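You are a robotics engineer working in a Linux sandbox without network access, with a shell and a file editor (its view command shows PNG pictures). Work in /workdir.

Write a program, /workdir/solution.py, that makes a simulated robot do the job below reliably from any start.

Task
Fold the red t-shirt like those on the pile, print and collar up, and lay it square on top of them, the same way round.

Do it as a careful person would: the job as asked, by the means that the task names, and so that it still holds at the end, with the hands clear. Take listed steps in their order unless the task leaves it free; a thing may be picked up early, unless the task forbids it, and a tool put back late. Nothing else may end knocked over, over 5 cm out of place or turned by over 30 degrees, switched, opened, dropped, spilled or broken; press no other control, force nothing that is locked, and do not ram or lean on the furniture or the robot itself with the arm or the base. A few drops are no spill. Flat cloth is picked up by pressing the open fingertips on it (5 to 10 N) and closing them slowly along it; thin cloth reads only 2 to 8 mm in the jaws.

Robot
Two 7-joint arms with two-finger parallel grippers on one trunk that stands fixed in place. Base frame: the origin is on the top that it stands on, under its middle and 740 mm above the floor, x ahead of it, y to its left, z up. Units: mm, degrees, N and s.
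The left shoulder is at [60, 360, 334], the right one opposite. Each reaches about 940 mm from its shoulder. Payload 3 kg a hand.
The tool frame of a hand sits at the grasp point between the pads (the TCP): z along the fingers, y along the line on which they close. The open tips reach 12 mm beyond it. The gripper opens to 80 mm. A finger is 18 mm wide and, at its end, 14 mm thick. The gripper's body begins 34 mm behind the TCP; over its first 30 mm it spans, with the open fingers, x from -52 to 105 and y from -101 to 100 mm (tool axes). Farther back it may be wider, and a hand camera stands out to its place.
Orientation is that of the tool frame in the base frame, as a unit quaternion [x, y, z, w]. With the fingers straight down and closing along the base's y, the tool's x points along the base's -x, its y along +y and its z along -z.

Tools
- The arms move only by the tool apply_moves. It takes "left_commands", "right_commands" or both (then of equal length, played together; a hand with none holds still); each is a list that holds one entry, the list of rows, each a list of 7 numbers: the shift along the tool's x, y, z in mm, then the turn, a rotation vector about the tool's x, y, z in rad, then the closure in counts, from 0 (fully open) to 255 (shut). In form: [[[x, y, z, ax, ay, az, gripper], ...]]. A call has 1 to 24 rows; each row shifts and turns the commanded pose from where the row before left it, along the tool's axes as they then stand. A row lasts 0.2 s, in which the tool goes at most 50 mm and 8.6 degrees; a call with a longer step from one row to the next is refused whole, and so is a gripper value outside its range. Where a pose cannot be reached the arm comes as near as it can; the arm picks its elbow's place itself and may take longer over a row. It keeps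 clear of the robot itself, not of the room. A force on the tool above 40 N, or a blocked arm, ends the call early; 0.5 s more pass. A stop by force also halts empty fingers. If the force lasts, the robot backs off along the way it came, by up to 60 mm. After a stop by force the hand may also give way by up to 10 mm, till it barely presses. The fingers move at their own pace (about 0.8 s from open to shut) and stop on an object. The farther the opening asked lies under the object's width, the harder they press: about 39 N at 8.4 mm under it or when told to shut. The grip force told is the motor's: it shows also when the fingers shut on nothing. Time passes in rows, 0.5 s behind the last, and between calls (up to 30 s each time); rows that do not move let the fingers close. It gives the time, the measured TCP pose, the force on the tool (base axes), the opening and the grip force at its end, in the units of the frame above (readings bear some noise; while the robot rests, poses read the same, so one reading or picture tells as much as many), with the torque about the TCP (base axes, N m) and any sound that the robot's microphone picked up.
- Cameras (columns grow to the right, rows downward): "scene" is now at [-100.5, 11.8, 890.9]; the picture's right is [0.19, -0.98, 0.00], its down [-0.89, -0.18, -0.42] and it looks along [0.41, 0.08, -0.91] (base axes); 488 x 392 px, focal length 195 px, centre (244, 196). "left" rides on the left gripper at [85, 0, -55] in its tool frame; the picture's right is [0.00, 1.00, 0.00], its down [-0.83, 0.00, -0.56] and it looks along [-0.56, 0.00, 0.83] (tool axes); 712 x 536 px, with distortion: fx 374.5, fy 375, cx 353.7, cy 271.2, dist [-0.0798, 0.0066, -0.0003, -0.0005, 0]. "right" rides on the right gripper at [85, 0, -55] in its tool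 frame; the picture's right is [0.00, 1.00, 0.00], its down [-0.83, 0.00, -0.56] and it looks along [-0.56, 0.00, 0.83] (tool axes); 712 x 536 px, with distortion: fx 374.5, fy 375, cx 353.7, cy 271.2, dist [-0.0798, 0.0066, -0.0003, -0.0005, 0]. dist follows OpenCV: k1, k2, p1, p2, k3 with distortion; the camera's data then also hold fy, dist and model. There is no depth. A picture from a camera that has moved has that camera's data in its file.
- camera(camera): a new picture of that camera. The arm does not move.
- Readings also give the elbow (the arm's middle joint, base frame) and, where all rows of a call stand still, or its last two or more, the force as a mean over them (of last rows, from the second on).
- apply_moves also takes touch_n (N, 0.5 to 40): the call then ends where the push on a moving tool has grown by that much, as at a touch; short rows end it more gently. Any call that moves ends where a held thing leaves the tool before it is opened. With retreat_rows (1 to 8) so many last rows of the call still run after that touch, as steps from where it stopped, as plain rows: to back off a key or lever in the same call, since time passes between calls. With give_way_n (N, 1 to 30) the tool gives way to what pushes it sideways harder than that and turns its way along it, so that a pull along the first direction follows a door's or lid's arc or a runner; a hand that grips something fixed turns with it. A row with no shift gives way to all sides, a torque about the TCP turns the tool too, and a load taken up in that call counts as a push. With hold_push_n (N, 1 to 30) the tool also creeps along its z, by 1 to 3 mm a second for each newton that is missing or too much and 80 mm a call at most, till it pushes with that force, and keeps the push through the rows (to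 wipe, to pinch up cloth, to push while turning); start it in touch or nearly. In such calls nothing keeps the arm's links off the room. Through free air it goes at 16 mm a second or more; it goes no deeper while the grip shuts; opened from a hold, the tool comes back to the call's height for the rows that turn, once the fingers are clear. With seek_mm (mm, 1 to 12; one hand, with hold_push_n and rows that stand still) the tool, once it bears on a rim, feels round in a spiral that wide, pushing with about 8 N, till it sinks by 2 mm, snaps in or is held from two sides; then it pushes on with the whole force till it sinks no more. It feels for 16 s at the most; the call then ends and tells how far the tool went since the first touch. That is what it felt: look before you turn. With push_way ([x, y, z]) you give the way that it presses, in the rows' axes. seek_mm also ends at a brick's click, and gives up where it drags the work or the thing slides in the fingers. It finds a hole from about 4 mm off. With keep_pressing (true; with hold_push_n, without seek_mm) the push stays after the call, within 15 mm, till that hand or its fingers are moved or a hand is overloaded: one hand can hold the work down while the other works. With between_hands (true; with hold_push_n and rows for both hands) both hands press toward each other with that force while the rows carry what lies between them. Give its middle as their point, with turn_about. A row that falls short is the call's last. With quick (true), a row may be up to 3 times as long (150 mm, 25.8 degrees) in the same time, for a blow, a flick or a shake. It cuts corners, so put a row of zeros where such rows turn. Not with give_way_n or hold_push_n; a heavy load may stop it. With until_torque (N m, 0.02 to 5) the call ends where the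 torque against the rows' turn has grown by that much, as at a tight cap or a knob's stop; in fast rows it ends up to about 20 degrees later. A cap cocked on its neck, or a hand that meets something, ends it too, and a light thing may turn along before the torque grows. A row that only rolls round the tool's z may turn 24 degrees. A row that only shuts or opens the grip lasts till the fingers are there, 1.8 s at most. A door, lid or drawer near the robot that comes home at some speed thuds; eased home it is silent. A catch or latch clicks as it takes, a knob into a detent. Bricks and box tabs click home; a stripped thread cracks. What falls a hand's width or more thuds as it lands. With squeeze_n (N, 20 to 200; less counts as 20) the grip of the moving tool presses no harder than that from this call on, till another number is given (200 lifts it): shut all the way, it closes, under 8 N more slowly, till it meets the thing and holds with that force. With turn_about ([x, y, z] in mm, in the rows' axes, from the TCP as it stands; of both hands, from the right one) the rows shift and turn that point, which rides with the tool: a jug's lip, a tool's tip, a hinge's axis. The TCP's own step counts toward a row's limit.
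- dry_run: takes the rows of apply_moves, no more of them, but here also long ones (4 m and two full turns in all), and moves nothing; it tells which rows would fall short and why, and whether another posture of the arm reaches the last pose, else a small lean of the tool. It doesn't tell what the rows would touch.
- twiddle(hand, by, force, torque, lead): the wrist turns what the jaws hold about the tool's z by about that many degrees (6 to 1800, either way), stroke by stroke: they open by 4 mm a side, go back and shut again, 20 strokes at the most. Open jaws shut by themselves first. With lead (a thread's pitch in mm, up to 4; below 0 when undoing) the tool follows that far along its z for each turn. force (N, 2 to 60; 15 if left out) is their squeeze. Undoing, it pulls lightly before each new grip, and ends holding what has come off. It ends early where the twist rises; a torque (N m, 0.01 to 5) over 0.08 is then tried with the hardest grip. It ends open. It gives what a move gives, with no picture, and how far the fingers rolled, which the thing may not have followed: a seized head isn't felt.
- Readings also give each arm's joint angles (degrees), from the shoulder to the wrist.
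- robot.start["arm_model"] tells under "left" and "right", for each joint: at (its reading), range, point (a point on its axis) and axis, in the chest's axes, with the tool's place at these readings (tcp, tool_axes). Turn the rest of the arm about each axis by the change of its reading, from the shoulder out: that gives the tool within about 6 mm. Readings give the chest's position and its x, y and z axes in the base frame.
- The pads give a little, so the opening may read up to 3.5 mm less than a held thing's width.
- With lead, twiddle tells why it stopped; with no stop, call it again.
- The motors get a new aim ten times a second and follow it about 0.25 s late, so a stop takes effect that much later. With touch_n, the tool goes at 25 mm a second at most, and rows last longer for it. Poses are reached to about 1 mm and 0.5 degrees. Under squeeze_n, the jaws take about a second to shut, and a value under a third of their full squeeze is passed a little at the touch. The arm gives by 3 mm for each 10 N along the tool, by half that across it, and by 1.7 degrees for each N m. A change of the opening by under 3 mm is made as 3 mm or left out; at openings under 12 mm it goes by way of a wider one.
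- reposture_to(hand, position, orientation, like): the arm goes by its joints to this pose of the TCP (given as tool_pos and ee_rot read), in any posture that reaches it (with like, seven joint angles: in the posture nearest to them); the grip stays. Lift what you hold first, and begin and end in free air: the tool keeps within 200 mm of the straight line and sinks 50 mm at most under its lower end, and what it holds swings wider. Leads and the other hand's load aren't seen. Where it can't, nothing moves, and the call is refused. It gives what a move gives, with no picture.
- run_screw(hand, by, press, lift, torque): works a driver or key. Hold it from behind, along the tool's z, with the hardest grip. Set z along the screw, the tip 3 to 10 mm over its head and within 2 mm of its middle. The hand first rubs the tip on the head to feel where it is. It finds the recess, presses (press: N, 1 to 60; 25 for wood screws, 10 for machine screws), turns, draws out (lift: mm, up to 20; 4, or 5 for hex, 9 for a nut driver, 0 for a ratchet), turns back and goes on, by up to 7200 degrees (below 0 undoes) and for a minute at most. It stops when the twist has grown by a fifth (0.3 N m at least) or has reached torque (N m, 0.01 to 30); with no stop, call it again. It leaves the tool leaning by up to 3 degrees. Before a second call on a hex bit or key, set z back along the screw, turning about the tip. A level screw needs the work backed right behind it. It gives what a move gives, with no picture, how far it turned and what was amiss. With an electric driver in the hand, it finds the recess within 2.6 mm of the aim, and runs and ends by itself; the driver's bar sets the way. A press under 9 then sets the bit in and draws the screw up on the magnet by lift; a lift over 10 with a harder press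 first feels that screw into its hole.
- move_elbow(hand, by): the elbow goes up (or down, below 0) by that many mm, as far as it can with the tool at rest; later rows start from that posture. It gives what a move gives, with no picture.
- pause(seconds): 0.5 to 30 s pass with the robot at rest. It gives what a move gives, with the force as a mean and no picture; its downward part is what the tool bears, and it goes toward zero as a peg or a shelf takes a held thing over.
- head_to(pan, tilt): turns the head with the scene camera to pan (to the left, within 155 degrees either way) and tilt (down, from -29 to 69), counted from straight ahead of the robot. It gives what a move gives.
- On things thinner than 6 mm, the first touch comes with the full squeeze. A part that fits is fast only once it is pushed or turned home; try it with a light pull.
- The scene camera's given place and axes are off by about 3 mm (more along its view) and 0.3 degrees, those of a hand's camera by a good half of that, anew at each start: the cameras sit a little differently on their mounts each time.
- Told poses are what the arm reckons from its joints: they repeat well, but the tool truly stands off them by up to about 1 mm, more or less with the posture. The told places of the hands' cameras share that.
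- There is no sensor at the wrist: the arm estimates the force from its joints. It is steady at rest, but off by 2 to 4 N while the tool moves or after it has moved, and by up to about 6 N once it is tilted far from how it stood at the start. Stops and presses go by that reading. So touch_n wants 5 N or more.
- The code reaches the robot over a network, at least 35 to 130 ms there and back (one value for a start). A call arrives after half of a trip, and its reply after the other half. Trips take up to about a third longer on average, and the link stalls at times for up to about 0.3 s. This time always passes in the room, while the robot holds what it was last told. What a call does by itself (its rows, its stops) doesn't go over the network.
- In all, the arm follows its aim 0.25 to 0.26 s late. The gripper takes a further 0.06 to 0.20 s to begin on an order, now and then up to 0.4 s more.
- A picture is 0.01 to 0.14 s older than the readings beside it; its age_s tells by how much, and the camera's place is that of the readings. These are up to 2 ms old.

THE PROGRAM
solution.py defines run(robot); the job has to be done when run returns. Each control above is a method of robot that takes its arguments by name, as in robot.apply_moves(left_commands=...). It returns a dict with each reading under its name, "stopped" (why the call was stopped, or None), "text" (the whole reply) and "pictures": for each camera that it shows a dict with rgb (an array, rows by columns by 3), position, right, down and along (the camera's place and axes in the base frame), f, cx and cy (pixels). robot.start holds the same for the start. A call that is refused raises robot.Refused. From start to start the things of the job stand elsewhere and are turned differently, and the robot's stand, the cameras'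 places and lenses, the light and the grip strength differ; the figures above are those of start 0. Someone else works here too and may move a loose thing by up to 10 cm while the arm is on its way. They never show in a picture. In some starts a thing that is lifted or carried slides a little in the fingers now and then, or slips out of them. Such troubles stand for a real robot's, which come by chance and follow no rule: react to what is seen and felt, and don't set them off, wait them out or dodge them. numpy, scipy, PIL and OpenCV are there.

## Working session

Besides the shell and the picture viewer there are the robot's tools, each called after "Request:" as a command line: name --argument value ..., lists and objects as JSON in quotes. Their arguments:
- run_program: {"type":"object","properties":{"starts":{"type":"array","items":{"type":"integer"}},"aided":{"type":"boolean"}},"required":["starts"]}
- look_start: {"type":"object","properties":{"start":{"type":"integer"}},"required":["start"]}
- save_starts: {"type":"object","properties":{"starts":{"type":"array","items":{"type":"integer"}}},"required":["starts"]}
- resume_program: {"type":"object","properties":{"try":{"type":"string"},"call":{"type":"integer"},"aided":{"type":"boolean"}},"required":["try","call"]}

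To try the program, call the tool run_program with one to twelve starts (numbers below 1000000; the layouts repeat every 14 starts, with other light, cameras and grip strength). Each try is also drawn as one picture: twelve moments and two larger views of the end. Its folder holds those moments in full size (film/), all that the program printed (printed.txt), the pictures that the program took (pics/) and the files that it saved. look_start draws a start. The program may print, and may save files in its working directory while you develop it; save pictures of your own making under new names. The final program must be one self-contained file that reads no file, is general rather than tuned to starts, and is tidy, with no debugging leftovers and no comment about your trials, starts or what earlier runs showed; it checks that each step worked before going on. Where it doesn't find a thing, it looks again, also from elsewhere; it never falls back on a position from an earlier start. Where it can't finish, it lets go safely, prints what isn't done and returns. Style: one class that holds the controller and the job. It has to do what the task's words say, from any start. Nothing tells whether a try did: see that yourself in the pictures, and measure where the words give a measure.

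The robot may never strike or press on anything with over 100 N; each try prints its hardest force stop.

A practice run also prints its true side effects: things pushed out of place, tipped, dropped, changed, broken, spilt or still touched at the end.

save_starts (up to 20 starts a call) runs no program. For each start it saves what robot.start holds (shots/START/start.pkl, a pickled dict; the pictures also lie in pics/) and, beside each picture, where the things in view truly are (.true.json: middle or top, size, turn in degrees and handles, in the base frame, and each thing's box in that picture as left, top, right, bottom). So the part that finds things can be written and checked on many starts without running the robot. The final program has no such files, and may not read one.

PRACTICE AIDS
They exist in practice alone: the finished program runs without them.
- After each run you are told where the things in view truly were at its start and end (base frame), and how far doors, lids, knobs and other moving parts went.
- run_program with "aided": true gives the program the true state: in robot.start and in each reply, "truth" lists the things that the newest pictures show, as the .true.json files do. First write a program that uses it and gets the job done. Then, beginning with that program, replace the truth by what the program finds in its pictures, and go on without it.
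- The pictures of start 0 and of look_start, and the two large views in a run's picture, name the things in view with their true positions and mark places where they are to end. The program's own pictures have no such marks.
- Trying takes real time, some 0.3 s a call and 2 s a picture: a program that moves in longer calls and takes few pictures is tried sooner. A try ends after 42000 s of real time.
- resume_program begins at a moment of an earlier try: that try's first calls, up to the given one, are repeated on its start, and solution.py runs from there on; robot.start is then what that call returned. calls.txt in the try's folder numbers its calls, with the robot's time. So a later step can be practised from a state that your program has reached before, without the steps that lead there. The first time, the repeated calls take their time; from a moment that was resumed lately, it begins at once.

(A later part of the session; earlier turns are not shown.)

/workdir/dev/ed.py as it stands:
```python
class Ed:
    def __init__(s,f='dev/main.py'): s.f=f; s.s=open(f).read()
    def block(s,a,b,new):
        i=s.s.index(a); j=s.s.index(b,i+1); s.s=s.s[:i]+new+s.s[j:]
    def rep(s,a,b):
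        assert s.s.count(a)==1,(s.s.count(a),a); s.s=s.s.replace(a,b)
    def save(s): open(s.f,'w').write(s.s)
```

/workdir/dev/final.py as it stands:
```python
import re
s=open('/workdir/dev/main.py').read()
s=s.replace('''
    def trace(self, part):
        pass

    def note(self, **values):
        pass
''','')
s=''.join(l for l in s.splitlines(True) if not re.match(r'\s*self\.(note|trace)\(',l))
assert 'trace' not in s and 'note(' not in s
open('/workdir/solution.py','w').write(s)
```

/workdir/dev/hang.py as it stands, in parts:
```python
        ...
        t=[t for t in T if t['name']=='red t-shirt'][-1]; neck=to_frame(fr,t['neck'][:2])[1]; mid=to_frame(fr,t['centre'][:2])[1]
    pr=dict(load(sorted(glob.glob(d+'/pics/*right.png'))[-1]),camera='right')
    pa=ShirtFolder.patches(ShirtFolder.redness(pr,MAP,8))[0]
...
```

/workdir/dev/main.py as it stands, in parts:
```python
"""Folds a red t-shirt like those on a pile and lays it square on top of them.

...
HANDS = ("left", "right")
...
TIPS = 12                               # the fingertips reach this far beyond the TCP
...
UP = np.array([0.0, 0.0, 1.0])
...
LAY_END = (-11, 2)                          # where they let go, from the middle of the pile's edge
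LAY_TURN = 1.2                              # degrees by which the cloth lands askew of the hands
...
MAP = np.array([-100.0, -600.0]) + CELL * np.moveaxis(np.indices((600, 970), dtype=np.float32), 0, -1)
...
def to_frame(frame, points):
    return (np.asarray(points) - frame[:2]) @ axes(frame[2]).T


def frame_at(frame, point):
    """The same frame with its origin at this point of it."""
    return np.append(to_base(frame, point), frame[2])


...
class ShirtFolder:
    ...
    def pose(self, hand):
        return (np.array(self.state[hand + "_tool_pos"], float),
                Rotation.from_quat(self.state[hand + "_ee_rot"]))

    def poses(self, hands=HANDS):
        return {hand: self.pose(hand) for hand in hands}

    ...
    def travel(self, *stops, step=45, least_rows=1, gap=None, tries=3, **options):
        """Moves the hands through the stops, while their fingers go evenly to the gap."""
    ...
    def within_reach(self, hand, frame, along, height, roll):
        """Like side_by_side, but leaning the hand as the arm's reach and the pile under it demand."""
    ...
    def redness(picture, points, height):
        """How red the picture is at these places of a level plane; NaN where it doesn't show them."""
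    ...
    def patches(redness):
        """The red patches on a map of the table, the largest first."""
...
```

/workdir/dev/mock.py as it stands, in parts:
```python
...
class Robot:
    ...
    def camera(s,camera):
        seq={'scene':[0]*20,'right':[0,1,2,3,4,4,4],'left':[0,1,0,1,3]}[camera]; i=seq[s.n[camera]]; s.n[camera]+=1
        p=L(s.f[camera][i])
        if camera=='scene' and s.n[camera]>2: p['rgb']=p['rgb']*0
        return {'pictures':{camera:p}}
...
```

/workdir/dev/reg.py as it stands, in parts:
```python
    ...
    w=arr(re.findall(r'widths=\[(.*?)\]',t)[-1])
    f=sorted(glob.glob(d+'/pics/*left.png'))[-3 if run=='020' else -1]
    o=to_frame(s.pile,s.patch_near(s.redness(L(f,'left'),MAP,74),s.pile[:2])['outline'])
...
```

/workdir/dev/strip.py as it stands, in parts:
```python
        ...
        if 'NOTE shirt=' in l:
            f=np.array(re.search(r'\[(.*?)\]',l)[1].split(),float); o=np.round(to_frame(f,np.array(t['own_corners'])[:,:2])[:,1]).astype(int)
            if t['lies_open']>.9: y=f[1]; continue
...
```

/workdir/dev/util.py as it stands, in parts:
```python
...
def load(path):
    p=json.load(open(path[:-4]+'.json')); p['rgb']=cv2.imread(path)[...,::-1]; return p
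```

View /tmp/e.png

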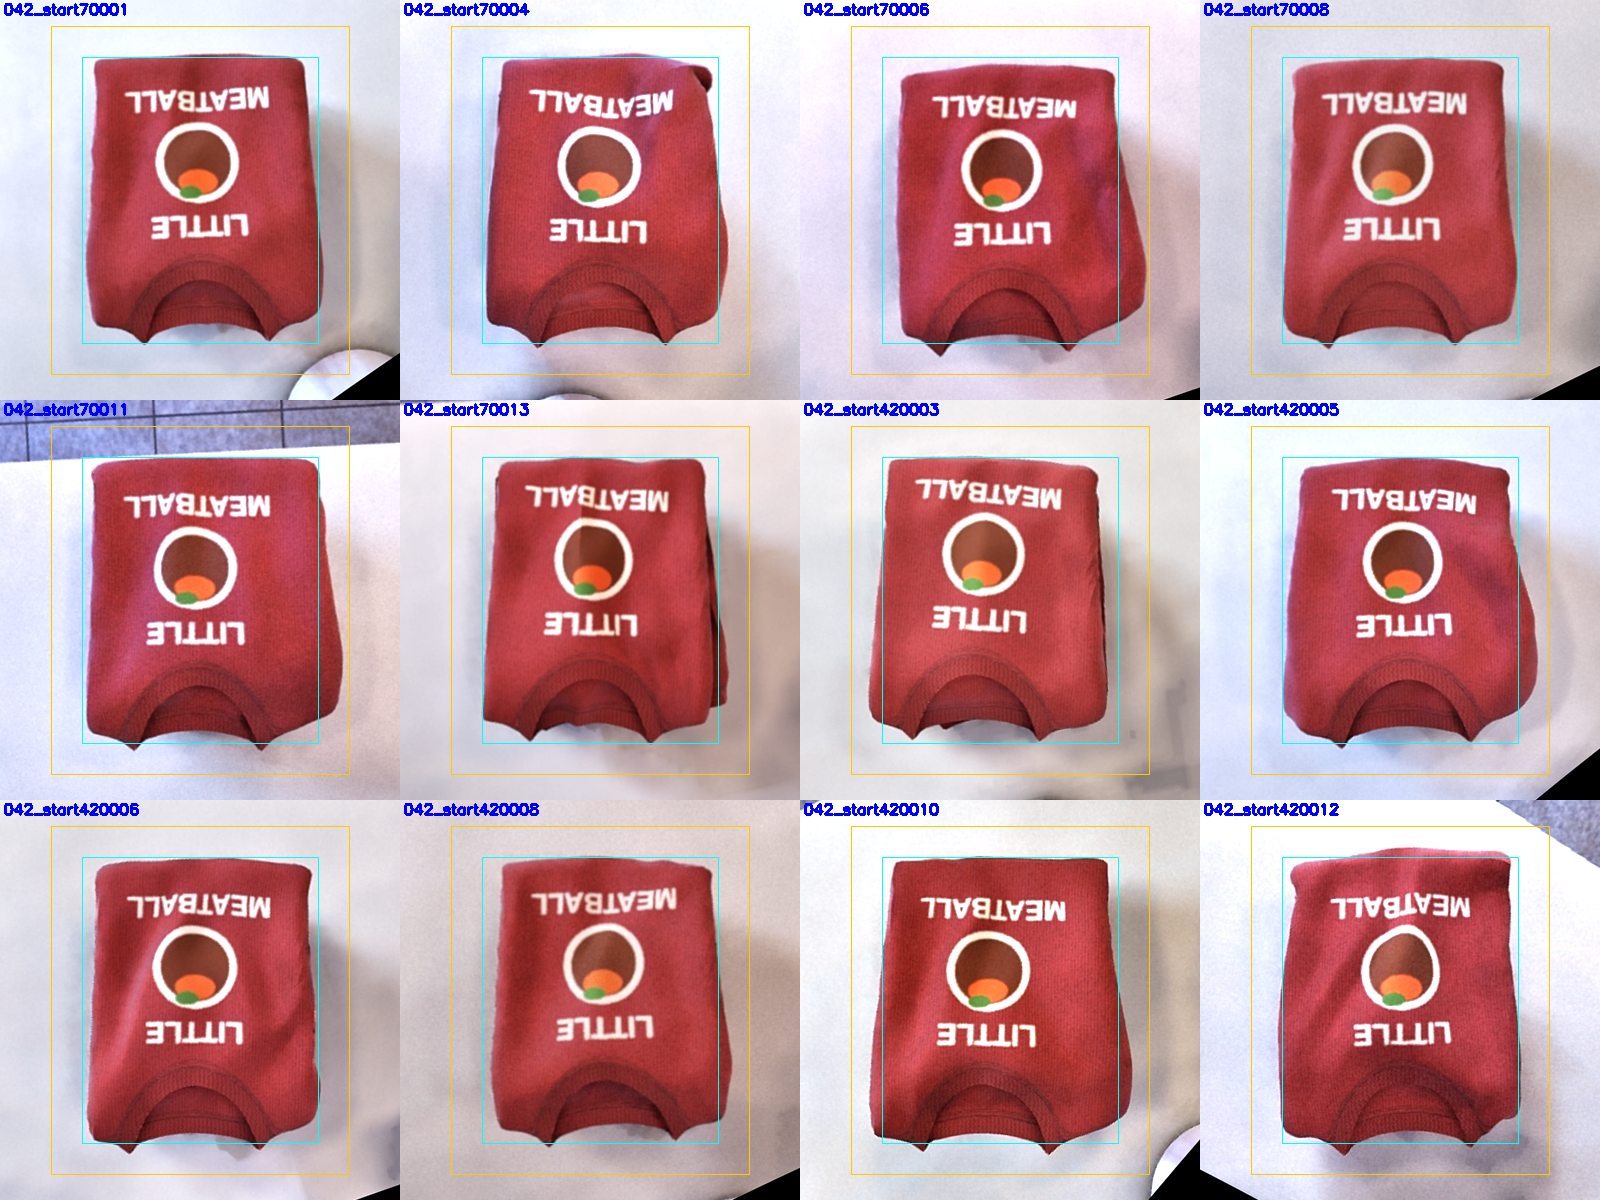

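```bash
cd /workdir; cat > dev/edges.py <<'E'
import sys,glob; sys.path.insert(0,'dev')
from util import *
from main import *
PILES=[(288.5,529,-14),(304,461,-13),(403,420,24),(315,447,8),(292,472,32),(324,521,-8),(371,461,-3),(376,391,-26),(337,457,-8),(364,357,9),(327,459,-29),(438,259,-3),(367,382,33),(383,417,-3)]
A=[]
for d in [d for a in sys.argv[1:] for d in sorted(glob.glob(f'runs/{a}_*'),key=lambda d:int(d.split('start')[1]))]:
    n=int(d.split('start')[1]); fr=np.array(PILES[n%14],float)
    p=dict(load(sorted(glob.glob(d+'/pics/*left.png'))[-1]),camera='left')
    pa=min(ShirtFolder.patches(ShirtFolder.redness(p,MAP,76)),key=lambda q:np.linalg.norm(q['centre']-fr[:2]))
    a,c=to_frame(fr,pa['outline']).T
    f=(a>55)&(a<95)
    pr=dict(load(sorted(glob.glob(d+'/pics/*right.png'))[-1]),camera='right')
    q=ShirtFolder.patches(ShirtFolder.redness(pr,MAP,8))[0]; o=q['outline']; x0=o[:,0].min()
    w=[np.ptp(o[abs(o[:,0]-x0-k)<10,1]) for k in (50,237,410)]
    v=[c.max(),c.min(),c[f].max(),c[f].min(),a.min(),a.max(),np.ptp(c),np.ptp(a),*w]; A.append(v)
    print(f'{n:6d} L{n%14:<2d} L/R {v[0]:.0f} {v[1]:.0f} fold {v[2]:.0f} {v[3]:.0f} along {v[4]:.0f} {v[5]:.0f} size {v[6]:.0f}x{v[7]:.0f} strip',*np.round(w).astype(int))
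A=np.array(A); np.set_printoptions(precision=1,suppress=True,linewidth=200); print(A.mean(0)); print(A.std(0))
E
python3 dev/edges.py 027 038 042; python3 dev/edges.py 024 | tail -2;  python3 dev/edges.py 026 | tail -2
```

```text
   280 L0  L/R 85 -94 fold 80 -86 along -113 116 size 178x229 strip 156 165 171
   281 L1  L/R 80 -115 fold 78 -97 along -120 112 size 195x233 strip 170 164 159
   282 L2  L/R 96 -88 fold 88 -81 along -113 116 size 184x229 strip 170 171 176
   283 L3  L/R 99 -96 fold 86 -85 along -102 122 size 194x224 strip 174 172 171
   284 L4  L/R 105 -92 fold 89 -85 along -118 113 size 197x230 strip 170 170 174
   285 L5  L/R 89 -97 fold 82 -81 along -109 120 size 186x229 strip 171 164 160
   286 L6  L/R 98 -91 fold 86 -82 along -114 114 size 189x229 strip 170 170 170
   287 L7  L/R 90 -101 fold 83 -93 along -118 113 size 191x231 strip 166 171 180
   288 L8  L/R 95 -102 fold 80 -88 along -111 121 size 197x232 strip 171 166 165
   291 L11 L/R 88 -101 fold 82 -90 along -122 107 size 189x229 strip 171 170 174
   292 L12 L/R 100 -93 fold 90 -88 along -113 117 size 192x230 strip 176 174 183
   293 L13 L/R 94 -99 fold 86 -87 along -112 113 size 193x225 strip 174 178 180
  1409 L9  L/R 92 -97 fold 79 -90 along -120 115 size 189x235 strip 171 171 174
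  1410 L10 L/R 101 -97 fold 84 -89 along -113 111 size 198x225 strip 171 172 172
  1411 L11 L/R 90 -105 fold 89 -87 along -108 121 size 195x230 strip 170 177 180
  1412 L12 L/R 106 -91 fold 91 -83 along -118 116 size 198x234 strip 176 174 174
  1413 L13 L/R 109 -88 fold 89 -81 along -116 109 size 196x224 strip 174 172 176
  1414 L0  L/R 90 -98 fold 83 -88 along -113 122 size 188x234 strip 168 171 170
  1415 L1  L/R 93 -102 fold 79 -92 along -119 115 size 196x234 strip 168 170 171
  1416 L2  L/R 98 -95 fold 87 -88 along -120 112 size 193x231 strip 172 174 172
  1417 L3  L/R 94 -96 fold 86 -81 along -114 107 size 190x221 strip 168 168 171
  1418 L4  L/R 91 -104 fold 79 -95 along -122 112 size 195x234 strip 171 171 176
  1419 L5  L/R 89 -105 fold 79 -88 along -109 121 size 195x230 strip 176 174 172
  1421 L7  L/R 83 -104 fold 81 -95 along -108 121 size 187x228 strip 168 168 183
 70001 L1  L/R 91 -98 fold 84 -86 along -114 117 size 189x231 strip 170 171 174
 70004 L4  L/R 91 -102 fold 82 -90 along -115 117 size 193x232 strip 168 172 176
 70006 L6  L/R 83 -116 fold 81 -94 along -123 109 size 199x231 strip 172 171 177
 70008 L8  L/R 94 -93 fold 86 -84 along -118 114 size 187x231 strip 171 170 172
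 70011 L11 L/R 91 -113 fold 85 -100 along -119 114 size 204x233 strip 178 177 182
 70013 L13 L/R 93 -102 fold 84 -86 along -114 114 size 196x227 strip 172 172 177
420003 L3  L/R 105 -86 fold 92 -78 along -112 115 size 190x226 strip 170 170 171
420005 L5  L/R 93 -109 fold 82 -87 along -117 114 size 202x231 strip 172 174 180
420006 L6  L/R 90 -96 fold 84 -87 along -122 114 size 186x235 strip 166 170 176
420008 L8  L/R 87 -105 fold 80 -92 along -115 115 size 192x230 strip 170 171 174
420010 L10 L/R 104 -105 fold 91 -87 along -121 115 size 210x235 strip 174 172 172
420012 L12 L/R 97 -96 fold 88 -88 along -122 122 size 194x244 strip 180 178 178
[  93.7  -99.2   84.3  -87.8 -115.4  115.2  192.9  230.5  170.9  171.2  174. ]
[6.8 7.3 3.9 4.8 4.8 4.  5.9 4.  4.  3.5 5.3]
[  91.5 -102.    84.3  -88.2 -116.1  117.2  193.6  233.3  175.1  174.2  173.8]
[5.9 2.8 3.  4.  2.5 4.7 7.8 3.9 3.8 3.5 5.9]
[  97.6  -96.2   87.4  -85.5 -117.5  114.1  193.8  231.6  170.8  171.   173.5]
[7.9 7.9 5.4 3.8 2.5 2.1 7.6 3.  5.  3.5 2.6]
```

```bash
cd /workdir; for d in 042_start70006 042_start70011 027_start281 038_start1413; do grep camera runs/$d/calls.txt | tail -2 | head -1; done; cat > dev/y.py <<'E'

def look(s,tag):
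    t=s.robot.camera(camera='scene')['truth']; t=t['things'] if isinstance(t,dict) else t
    t=[x for x in t if x['name']=='red t-shirt']
    if not t:
        t=s.robot.camera(camera='left')['truth']; t=t['things'] if isinstance(t,dict) else t
        t=[x for x in t if x['name']=='red t-shirt']
    if not t: return print(tag,'unseen')
    t=t[0]; tips=[p+R.apply(TIPS*UP) for p,R in s.poses().values()]
    fr=s.pile if tag!='lift' else np.append(np.mean(tips,0)[:2],0)
    F=lambda P:str(np.round(np.hstack([to_frame(fr,np.array(P,float)[...,:2]),np.array(P,float)[...,2:]])).astype(int).tolist()).replace(' ','')
    print(tag,'tips',F(tips),'neck',F(t['neck']),'mid',F(t['centre']),'own',F(t['own_corners']),'y',np.round([f(to_frame(fr,np.array(t['corners'])[:,:2])[:,1]) for f in (max,min)]))
def begin(robot,pile):
    s=ShirtFolder(robot); s.gap={h:0 for h in HANDS}; s.pile=np.array(pile,float); s.pile_size=np.array([222,183.5]); s.pile_top=55; s.shirt=np.zeros(3)
    return s
def lay(self,up=0,wait=0):
    def hands_at(frame, along, height, roll):
        return {hand: self.within_reach(hand, frame, along, self.pile_top + height, roll) for hand in HANDS}
    look(self,'lift')
    end = frame_at(self.pile, [self.pile_size[0] / 2 + LAY_END[0], LAY_END[1]]) + [0, 0, LAY_TURN]
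    hanging = self.pile_size[0] - 27
    first = frame_at(end, [-hanging, 0])
    here = np.append((self.pose("left")[0] + self.pose("right")[0])[:2] / 2, self.shirt[2])
    beside = np.array([max(first[0], 330), first[1] - 90, first[2]])
    self.travel(*[hands_at(here + part * (beside - here), 0, hanging + 50+up, 55 * min(1, 1.5 * part)) for part in np.linspace(0, 1, 7)[1:]],
                *[hands_at(frame, 0, hanging + 45+up, 60) for frame in np.linspace(beside, first, 4)[1:]], step=28)
    look(self,'over')
    if wait: self.robot.pause(seconds=wait); look(self,'wait')
    slant = np.linspace([-hanging, hanging + 10, 60], [-25, 38, 45], 7)
    self.travel(*[hands_at(end, *stop) for stop in slant[:1]], step=15); look(self,'down')
    self.travel(*[hands_at(end, *stop) for stop in slant[1:3]], step=15); look(self,'third')
    self.travel(*[hands_at(end, *stop) for stop in slant[3:]], hands_at(end, 0, 28, 45), step=15); look(self,'laid')
E
cat dev/main.py dev/y.py > solution.py; echo "def run(robot): lay(begin(robot,(371,461,-3)),0,1.5)" >> solution.py
```

```text
65 110.1 s camera
62 112.9 s camera
65 112.6 s camera
65 110.5 s camera
```

Request:
resume_program --try "042_start70006" --call 65 --aided true

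```text
start 70006: the program ran to its end; ended at 126 s after 12 calls; force stops 0; side effects: kids tee is still touched; picture: runs/043_start70006/film.png
truly, at the start (base frame, mm): red t-shirt middle [314.0, 23.0, 2.0], its own corners (two of the hem, then the upper outer ends) [[549.0, -139.0, 2.0], [542.0, 194.0, 2.0], [194.0, 273.0, 3.0], [205.0, -232.0, 3.0]], the middle of its top edge [111.0, 19.0, 2.0], 100% lying open; folded red t-shirt middle [371.0, 461.0, 52.0], turned 87.0 degrees; folded red t-shirt middle [367.0, 469.0, 31.0], turned 88.0 degrees; folded red t-shirt middle [362.0, 465.0, 10.0], turned 86.0 degrees
truly, at the end (base frame, mm): red t-shirt middle [382.0, 454.0, 77.0], its own corners (two of the hem, then the upper outer ends) [[287.0, 408.0, 64.0], [294.0, 472.0, 74.0], [338.0, 411.0, 78.0], [322.0, 475.0, 77.0]], the middle of its top edge [272.0, 469.0, 64.0], 27% lying open; folded red t-shirt middle [371.0, 461.0, 52.0], turned 87.0 degrees; folded red t-shirt middle [367.0, 469.0, 31.0], turned 88.0 degrees; folded red t-shirt middle [362.0, 465.0, 10.0], turned 86.0 degrees
lift tips [[0,35,248],[0,-35,247]] neck [-19,3,41] mid [0,-7,156] own [[5,-48,50],[17,14,57],[-15,-51,112],[15,22,93]] y [ 83. -98.]
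over tips [[-96,32,295],[-95,-37,296]] neck [-129,-1,101] mid [-111,-12,208] own [[-109,-56,100],[-93,5,100],[-123,-58,169],[-100,13,143]] y [  80. -103.]
wait tips [[-96,32,295],[-95,-37,296]] neck [-126,-1,100] mid [-111,-12,208] own [[-108,-56,100],[-93,5,100],[-124,-58,169],[-100,13,143]] y [  80. -103.]
down tips [[-96,33,260],[-94,-37,260]] neck [-128,1,65] mid [-112,-11,172] own [[-109,-54,64],[-96,7,65],[-125,-56,133],[-101,14,107]] y [  81. -101.]
third tips [[-38,34,205],[-37,-36,204]] neck [-126,1,25] mid [-68,-11,124] own [[-108,-55,64],[-97,7,64],[-79,-54,85],[-83,13,76]] y [  81. -112.]
laid tips [[99,37,83],[100,-34,87]] neck [-99,3,64] mid [11,-6,77] own [[-81,-57,64],[-77,7,74],[-30,-52,78],[-50,11,77]] y [  88. -112.]
```

```bash
cd /workdir; cat dev/main.py dev/y.py > solution.py; echo "def run(robot): lay(begin(robot,(383,417,-3)),0,1.5)" >> solution.py
```

```text
(no output)
```

Request:
resume_program --try "038_start1413" --call 65 --aided true

```text
start 1413: the program ran to its end; ended at 127 s after 12 calls; force stops 0; side effects: kids tee is still touched; picture: runs/044_start1413/film.png
truly, at the start (base frame, mm): red t-shirt middle [302.0, -14.0, 2.0], its own corners (two of the hem, then the upper outer ends) [[531.0, -183.0, 2.0], [535.0, 150.0, 2.0], [190.0, 240.0, 3.0], [186.0, -264.0, 2.0]], the middle of its top edge [99.0, -11.0, 2.0], 100% lying open; folded red t-shirt middle [383.0, 417.0, 52.0], turned 87.0 degrees; folded red t-shirt middle [379.0, 426.0, 31.0], turned 88.0 degrees; folded red t-shirt middle [374.0, 422.0, 10.0], turned 85.0 degrees
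truly, at the end (base frame, mm): red t-shirt middle [392.0, 421.0, 77.0], its own corners (two of the hem, then the upper outer ends) [[304.0, 401.0, 71.0], [305.0, 447.0, 76.0], [339.0, 384.0, 79.0], [349.0, 428.0, 74.0]], the middle of its top edge [285.0, 445.0, 64.0], 27% lying open; folded red t-shirt middle [383.0, 417.0, 52.0], turned 87.0 degrees; folded red t-shirt middle [379.0, 426.0, 31.0], turned 88.0 degrees; folded red t-shirt middle [374.0, 422.0, 10.0], turned 85.0 degrees
lift tips [[1,35,247],[-1,-35,247]] neck [-23,13,44] mid [-3,-2,155] own [[8,-29,48],[16,10,57],[-14,-35,113],[15,-4,99]] y [ 87. -79.]
over tips [[-95,33,295],[-93,-37,295]] neck [-127,10,103] mid [-109,-4,207] own [[-89,-27,98],[-94,14,99],[-117,-41,165],[-89,0,152]] y [ 80. -89.]
wait tips [[-95,33,295],[-93,-37,295]] neck [-124,10,102] mid [-108,-5,207] own [[-88,-28,98],[-93,14,99],[-116,-42,165],[-88,0,152]] y [ 78. -89.]
down tips [[-96,33,260],[-94,-38,261]] neck [-125,10,68] mid [-109,-4,172] own [[-88,-27,64],[-94,15,65],[-117,-41,130],[-87,0,118]] y [ 79. -89.]
third tips [[-39,35,204],[-37,-35,204]] neck [-123,12,27] mid [-65,-1,124] own [[-88,-27,64],[-94,15,64],[-86,-40,83],[-57,5,76]] y [ 89. -87.]
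laid tips [[99,37,83],[98,-33,84]] neck [-99,23,64] mid [9,4,77] own [[-78,-20,71],[-79,25,76],[-42,-35,79],[-35,9,74]] y [112. -84.]
```

```bash
cd /workdir; cp dev/final_038.py solution.py
```

```text
(no output)
```

```bash
cd /workdir; python3 - <<'E'
import sys; sys.path.insert(0,'dev')
from ed import Ed
e=Ed()
e.rep("{-1: (-2, -1), 1: (-7, -7)}","{-1: (-6, -1), 1: (-7, -7)}")
e.rep("LAY_END = (-11, 2) ","LAY_END = (-11, 4) ")
e.save()
E
python3 dev/final.py; python3 dev/mock.py | tail -1; cp solution.py dev/final_045.py; diff dev/final_038.py solution.py
```

```text
Done: the folded shirt lies 8 mm and 2 degrees off the pile, with 14 mm overhang.
36c36
< SIDE_MARGIN = {-1: (-2, -1), 1: (-7, -7)}   # pinches beyond the pile's width, at shoulder and hem
---
> SIDE_MARGIN = {-1: (-6, -1), 1: (-7, -7)}   # pinches beyond the pile's width, at shoulder and hem
41c41
< LAY_END = (-11, 2)                          # where they let go, from the middle of the pile's edge
---
> LAY_END = (-11, 4)                          # where they let go, from the middle of the pile's edge
```

Request:
run_program --starts '[2800,2801,2802,2803,2804,2805,2806,2807,2810,2811,2812,2813]'

```text
start 2800: the program ran to its end; ended at 149 s after 83 calls; force stops 0; side effects: none; picture: runs/045_start2800/film.png
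truly, at the start (base frame, mm): red t-shirt middle [326.0, 57.0, 2.0], its own corners (two of the hem, then the upper outer ends) [[576.0, -80.0, 2.0], [536.0, 250.0, 2.0], [182.0, 294.0, 3.0], [242.0, -207.0, 3.0]], the middle of its top edge [125.0, 33.0, 2.0], 100% lying open; folded red t-shirt middle [289.0, 529.0, 52.0], turned 76.0 degrees; folded red t-shirt middle [288.0, 542.0, 31.0], turned 77.0 degrees; folded red t-shirt middle [281.0, 536.0, 10.0], turned 74.0 degrees
truly, at the end (base frame, mm): red t-shirt middle [301.0, 524.0, 77.0], its own corners (two of the hem, then the upper outer ends) [[222.0, 521.0, 78.0], [230.0, 564.0, 73.0], [251.0, 535.0, 84.0], [252.0, 509.0, 94.0]], the middle of its top edge [192.0, 550.0, 64.0], 28% lying open; folded red t-shirt middle [289.0, 529.0, 52.0], turned 76.0 degrees; folded red t-shirt middle [288.0, 542.0, 31.0], turned 77.0 degrees; folded red t-shirt middle [281.0, 536.0, 10.0], turned 74.0 degrees
Done: the folded shirt lies 8 mm and 0 degrees off the pile, with 10 mm overhang.

start 2801: the program ran to its end; ended at 147 s after 83 calls; force stops 0; side effects: none; picture: runs/045_start2801/film.png
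truly, at the start (base frame, mm): red t-shirt middle [312.0, -3.0, 2.0], its own corners (two of the hem, then the upper outer ends) [[565.0, -135.0, 2.0], [518.0, 194.0, 2.0], [163.0, 231.0, 2.0], [234.0, -269.0, 3.0]], the middle of its top edge [111.0, -31.0, 2.0], 100% lying open
truly, at the end (base frame, mm): red t-shirt middle [309.0, 457.0, 76.0], its own corners (two of the hem, then the upper outer ends) [[218.0, 447.0, 76.0], [244.0, 495.0, 89.0], [243.0, 470.0, 88.0], [252.0, 473.0, 74.0]], the middle of its top edge [202.0, 487.0, 64.0], 29% lying open; folded red t-shirt middle [304.0, 461.0, 52.0], turned 77.0 degrees; folded red t-shirt middle [303.0, 475.0, 31.0], turned 78.0 degrees; folded red t-shirt middle [297.0, 468.0, 10.0], turned 75.0 degrees
Done: the folded shirt lies 10 mm and 2 degrees off the pile, with 21 mm overhang.

start 2802: the program ran to its end; ended at 151 s after 82 calls; force stops 0; side effects: none; picture: runs/045_start2802/film.png
truly, at the start (base frame, mm): red t-shirt middle [282.0, -34.0, 2.0], its own corners (two of the hem, then the upper outer ends) [[530.0, -174.0, 2.0], [494.0, 157.0, 2.0], [141.0, 205.0, 3.0], [197.0, -296.0, 2.0]], the middle of its top edge [80.0, -56.0, 2.0], 100% lying open; folded red t-shirt middle [403.0, 420.0, 52.0], turned 114.0 degrees; folded red t-shirt middle [397.0, 430.0, 31.0], turned 115.0 degrees; folded red t-shirt middle [394.0, 420.0, 10.0], turned 113.0 degrees
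truly, at the end (base frame, mm): red t-shirt middle [412.0, 425.0, 77.0], its own corners (two of the hem, then the upper outer ends) [[345.0, 349.0, 64.0], [333.0, 406.0, 71.0], [379.0, 363.0, 80.0], [378.0, 413.0, 67.0]], the middle of its top edge [303.0, 385.0, 64.0], 28% lying open; folded red t-shirt middle [403.0, 420.0, 52.0], turned 114.0 degrees; folded red t-shirt middle [397.0, 430.0, 31.0], turned 115.0 degrees; folded red t-shirt middle [394.0, 420.0, 10.0], turned 113.0 degrees
Done: the folded shirt lies 11 mm and 3 degrees off the pile, with 9 mm overhang.

start 2803: the program ran to its end; ended at 148 s after 83 calls; force stops 0; side effects: none; picture: runs/045_start2803/film.png
truly, at the start (base frame, mm): red t-shirt middle [312.0, -2.0, 2.0], its own corners (two of the hem, then the upper outer ends) [[548.0, -162.0, 2.0], [538.0, 171.0, 2.0], [190.0, 247.0, 3.0], [205.0, -258.0, 3.0]], the middle of its top edge [109.0, -8.0, 2.0], 100% lying open; folded red t-shirt middle [315.0, 447.0, 52.0], turned 98.0 degrees; folded red t-shirt middle [304.0, 441.0, 10.0], turned 97.0 degrees
truly, at the end (base frame, mm): red t-shirt middle [325.0, 448.0, 76.0], its own corners (two of the hem, then the upper outer ends) [[236.0, 412.0, 73.0], [242.0, 448.0, 78.0], [253.0, 432.0, 80.0], [279.0, 461.0, 76.0]], the middle of its top edge [224.0, 422.0, 65.0], 28% lying open; folded red t-shirt middle [315.0, 447.0, 52.0], turned 98.0 degrees; folded red t-shirt middle [309.0, 448.0, 31.0], turned 99.0 degrees; folded red t-shirt middle [304.0, 441.0, 10.0], turned 97.0 degrees
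Done: the folded shirt lies 7 mm and 1 degrees off the pile, with 16 mm overhang.

start 2804: the program ran to its end; ended at 150 s after 83 calls; force stops 0; side effects: none; picture: runs/045_start2804/film.png
truly, at the start (base frame, mm): red t-shirt middle [279.0, 17.0, 2.0], its own corners (two of the hem, then the upper outer ends) [[547.0, -81.0, 2.0], [458.0, 240.0, 2.0], [101.0, 230.0, 3.0], [236.0, -256.0, 3.0]], the middle of its top edge [84.0, -37.0, 2.0], 100% lying open; folded red t-shirt middle [292.0, 472.0, 52.0], turned 122.0 degrees; folded red t-shirt middle [287.0, 480.0, 31.0], turned 123.0 degrees; folded red t-shirt middle [285.0, 472.0, 10.0], turned 120.0 degrees
truly, at the end (base frame, mm): red t-shirt middle [302.0, 474.0, 77.0], its own corners (two of the hem, then the upper outer ends) [[249.0, 419.0, 69.0], [234.0, 446.0, 79.0], [278.0, 403.0, 88.0], [269.0, 452.0, 68.0]], the middle of its top edge [200.0, 420.0, 64.0], 29% lying open; folded red t-shirt middle [292.0, 472.0, 52.0], turned 122.0 degrees; folded red t-shirt middle [287.0, 480.0, 31.0], turned 123.0 degrees; folded red t-shirt middle [285.0, 472.0, 10.0], turned 120.0 degrees
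Done: the folded shirt lies 14 mm and 2 degrees off the pile, with 9 mm overhang.

start 2805: the program ran to its end; ended at 150 s after 83 calls; force stops 0; side effects: none; picture: runs/045_start2805/film.png
truly, at the start (base frame, mm): red t-shirt middle [286.0, 2.0, 2.0], its own corners (two of the hem, then the upper outer ends) [[533.0, -141.0, 2.0], [500.0, 191.0, 2.0], [147.0, 242.0, 3.0], [196.0, -260.0, 3.0]], the middle of its top edge [84.0, -17.0, 2.0], 100% lying open; folded red t-shirt middle [324.0, 521.0, 52.0], turned 82.0 degrees; folded red t-shirt middle [321.0, 533.0, 31.0], turned 83.0 degrees; folded red t-shirt middle [315.0, 530.0, 10.0], turned 81.0 degrees
truly, at the end (base frame, mm): red t-shirt middle [333.0, 518.0, 78.0], its own corners (two of the hem, then the upper outer ends) [[230.0, 489.0, 66.0], [272.0, 539.0, 79.0], [269.0, 474.0, 85.0], [276.0, 536.0, 86.0]], the middle of its top edge [230.0, 533.0, 64.0], 26% lying open; folded red t-shirt middle [324.0, 521.0, 52.0], turned 82.0 degrees; folded red t-shirt middle [321.0, 533.0, 31.0], turned 83.0 degrees; folded red t-shirt middle [315.0, 530.0, 10.0], turned 81.0 degrees
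Done: the folded shirt lies 6 mm and 0 degrees off the pile, with 10 mm overhang.

start 2806: the program ran to its end; ended at 147 s after 83 calls; force stops 0; side effects: none; picture: runs/045_start2806/film.png
truly, at the start (base frame, mm): red t-shirt middle [314.0, 23.0, 2.0], its own corners (two of the hem, then the upper outer ends) [[549.0, -139.0, 2.0], [542.0, 194.0, 2.0], [194.0, 273.0, 3.0], [205.0, -232.0, 3.0]], the middle of its top edge [111.0, 19.0, 2.0], 100% lying open; folded red t-shirt middle [371.0, 461.0, 52.0], turned 87.0 degrees; folded red t-shirt middle [367.0, 469.0, 31.0], turned 88.0 degrees; folded red t-shirt middle [362.0, 465.0, 10.0], turned 86.0 degrees
truly, at the end (base frame, mm): red t-shirt middle [382.0, 462.0, 79.0], its own corners (two of the hem, then the upper outer ends) [[292.0, 428.0, 66.0], [302.0, 470.0, 76.0], [332.0, 413.0, 83.0], [335.0, 457.0, 73.0]], the middle of its top edge [276.0, 474.0, 64.0], 26% lying open; folded red t-shirt middle [371.0, 461.0, 52.0], turned 87.0 degrees; folded red t-shirt middle [367.0, 469.0, 31.0], turned 88.0 degrees; folded red t-shirt middle [362.0, 465.0, 10.0], turned 86.0 degrees
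Done: the folded shirt lies 10 mm and 3 degrees off the pile, with 9 mm overhang.

start 2807: the program ran to its end; ended at 135 s after 81 calls; force stops 0; side effects: none; picture: runs/045_start2807/film.png
truly, at the start (base frame, mm): red t-shirt middle [272.0, 2.0, 2.0], its own corners (two of the hem, then the upper outer ends) [[499.0, -170.0, 2.0], [507.0, 163.0, 2.0], [163.0, 257.0, 3.0], [152.0, -247.0, 3.0]], the middle of its top edge [69.0, 7.0, 2.0], 100% lying open; folded red t-shirt middle [376.0, 391.0, 52.0], turned 64.0 degrees; folded red t-shirt middle [378.0, 395.0, 31.0], turned 65.0 degrees; folded red t-shirt middle [371.0, 391.0, 10.0], turned 63.0 degrees
truly, at the end (base frame, mm): red t-shirt middle [388.0, 380.0, 80.0], its own corners (two of the hem, then the upper outer ends) [[310.0, 393.0, 71.0], [323.0, 403.0, 68.0], [325.0, 349.0, 96.0], [346.0, 397.0, 84.0]], the middle of its top edge [291.0, 430.0, 64.0], 26% lying open; folded red t-shirt middle [376.0, 391.0, 52.0], turned 64.0 degrees; folded red t-shirt middle [378.0, 395.0, 31.0], turned 65.0 degrees; folded red t-shirt middle [371.0, 391.0, 10.0], turned 63.0 degrees
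Done: the folded shirt lies 5 mm and 1 degrees off the pile, with 9 mm overhang.

start 2810: the program ran to its end; ended at 149 s after 83 calls; force stops 0; side effects: none; picture: runs/045_start2810/film.png
truly, at the start (base frame, mm): red t-shirt middle [288.0, -27.0, 2.0], its own corners (two of the hem, then the upper outer ends) [[558.0, -118.0, 2.0], [461.0, 200.0, 2.0], [105.0, 181.0, 3.0], [253.0, -302.0, 3.0]], the middle of its top edge [94.0, -86.0, 2.0], 100% lying open; folded red t-shirt middle [327.0, 459.0, 52.0], turned 61.0 degrees; folded red t-shirt middle [329.0, 463.0, 31.0], turned 62.0 degrees; folded red t-shirt middle [322.0, 460.0, 10.0], turned 59.0 degrees
truly, at the end (base frame, mm): red t-shirt middle [338.0, 455.0, 78.0], its own corners (two of the hem, then the upper outer ends) [[246.0, 476.0, 68.0], [285.0, 509.0, 74.0], [273.0, 429.0, 85.0], [305.0, 475.0, 70.0]], the middle of its top edge [240.0, 503.0, 64.0], 27% lying open; folded red t-shirt middle [327.0, 459.0, 52.0], turned 61.0 degrees; folded red t-shirt middle [329.0, 463.0, 31.0], turned 62.0 degrees; folded red t-shirt middle [322.0, 460.0, 10.0], turned 59.0 degrees
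Done: the folded shirt lies 8 mm and 0 degrees off the pile, with 9 mm overhang.

start 2811: the program ran to its end; ended at 136 s after 79 calls; force stops 0; side effects: none; picture: runs/045_start2811/film.png
truly, at the start (base frame, mm): red t-shirt middle [322.0, -65.0, 2.0], its own corners (two of the hem, then the upper outer ends) [[576.0, -194.0, 2.0], [525.0, 135.0, 2.0], [170.0, 167.0, 3.0], [248.0, -332.0, 3.0]], the middle of its top edge [122.0, -96.0, 2.0], 100% lying open; folded red t-shirt middle [438.0, 259.0, 52.0], turned 87.0 degrees; folded red t-shirt middle [435.0, 268.0, 31.0], turned 88.0 degrees
truly, at the end (base frame, mm): red t-shirt middle [444.0, 259.0, 76.0], its own corners (two of the hem, then the upper outer ends) [[355.0, 245.0, 73.0], [368.0, 284.0, 73.0], [394.0, 216.0, 81.0], [382.0, 280.0, 80.0]], the middle of its top edge [333.0, 273.0, 64.0], 28% lying open; folded red t-shirt middle [438.0, 259.0, 52.0], turned 87.0 degrees; folded red t-shirt middle [435.0, 268.0, 31.0], turned 88.0 degrees; folded red t-shirt middle [430.0, 264.0, 10.0], turned 86.0 degrees
Done: the folded shirt lies 10 mm and 1 degrees off the pile, with 13 mm overhang.

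start 2812: the program ran to its end; ended at 143 s after 79 calls; force stops 0; side effects: none; picture: runs/045_start2812/film.png
truly, at the start (base frame, mm): red t-shirt middle [280.0, -14.0, 2.0], its own corners (two of the hem, then the upper outer ends) [[549.0, -108.0, 2.0], [455.0, 212.0, 2.0], [98.0, 196.0, 2.0], [242.0, -288.0, 3.0]], the middle of its top edge [86.0, -71.0, 2.0], 100% lying open; folded red t-shirt middle [367.0, 382.0, 52.0], turned 123.0 degrees; folded red t-shirt middle [361.0, 390.0, 31.0], turned 124.0 degrees; folded red t-shirt middle [360.0, 382.0, 10.0], turned 121.0 degrees
truly, at the end (base frame, mm): red t-shirt middle [378.0, 391.0, 78.0], its own corners (two of the hem, then the upper outer ends) [[328.0, 309.0, 70.0], [304.0, 364.0, 75.0], [361.0, 321.0, 87.0], [351.0, 357.0, 76.0]], the middle of its top edge [275.0, 333.0, 64.0], 28% lying open; folded red t-shirt middle [367.0, 382.0, 52.0], turned 123.0 degrees; folded red t-shirt middle [361.0, 390.0, 31.0], turned 124.0 degrees; folded red t-shirt middle [360.0, 382.0, 10.0], turned 121.0 degrees
Done: the folded shirt lies 13 mm and 3 degrees off the pile, with 10 mm overhang.

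start 2813: the program ran to its end; ended at 144 s after 83 calls; force stops 0; side effects: none; picture: runs/045_start2813/film.png
truly, at the start (base frame, mm): red t-shirt middle [302.0, -14.0, 2.0], its own corners (two of the hem, then the upper outer ends) [[531.0, -183.0, 2.0], [535.0, 150.0, 2.0], [190.0, 240.0, 3.0], [186.0, -264.0, 2.0]], the middle of its top edge [99.0, -11.0, 2.0], 100% lying open; folded red t-shirt middle [383.0, 417.0, 52.0], turned 87.0 degrees; folded red t-shirt middle [379.0, 425.0, 31.0], turned 88.0 degrees; folded red t-shirt middle [374.0, 422.0, 10.0], turned 85.0 degrees
truly, at the end (base frame, mm): red t-shirt middle [389.0, 421.0, 77.0], its own corners (two of the hem, then the upper outer ends) [[303.0, 413.0, 73.0], [328.0, 453.0, 87.0], [328.0, 373.0, 77.0], [335.0, 442.0, 77.0]], the middle of its top edge [281.0, 436.0, 64.0], 26% lying open; folded red t-shirt middle [383.0, 417.0, 52.0], turned 87.0 degrees; folded red t-shirt middle [379.0, 425.0, 31.0], turned 88.0 degrees; folded red t-shirt middle [374.0, 422.0, 10.0], turned 85.0 degrees
Done: the folded shirt lies 14 mm and 1 degrees off the pile, with 11 mm overhang.
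```

```bash
cd /workdir && python3 dev/ev.py 045; python3 dev/edges.py 045; diff dev/final_045.py solution.py && echo same; wc -l solution.py
```

```text
  2800 L0  L/R 93 -101 fold 84 -88 along -115 121 size 195x235 strip 166 172 177
  2801 L1  L/R 95 -110 fold 95 -83 along -125 114 size 205x239 strip 174 172 172
  2802 L2  L/R 99 -92 fold 87 -84 along -119 112 size 191x232 strip 170 171 171
  2803 L3  L/R 104 -103 fold 86 -97 along -112 112 size 207x225 strip 178 180 183
  2804 L4  L/R 98 -99 fold 84 -88 along -120 110 size 197x230 strip 176 176 177
  2805 L5  L/R 90 -101 fold 80 -82 along -110 112 size 192x222 strip 165 170 171
  2806 L6  L/R 96 -92 fold 84 -80 along -114 110 size 188x224 strip 165 166 174
  2807 L7  L/R 83 -97 fold 83 -90 along -111 120 size 180x230 strip 166 168 172
  2810 L10 L/R 88 -96 fold 84 -85 along -118 117 size 184x236 strip 170 176 178
  2811 L11 L/R 98 -102 fold 89 -85 along -117 109 size 200x227 strip 174 177 172
  2812 L12 L/R 102 -89 fold 87 -83 along -119 119 size 191x238 strip 165 171 176
  2813 L13 L/R 98 -89 fold 86 -80 along -117 107 size 187x224 strip 168 166 170
[  95.4  -97.7   85.6  -85.5 -116.5  113.6  193.1  230.1  169.8  172.1  174.5]
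[5.7 6.2 3.6 4.5 4.1 4.2 7.8 5.7 4.5 4.1 3.7]
same
687 solution.py
```

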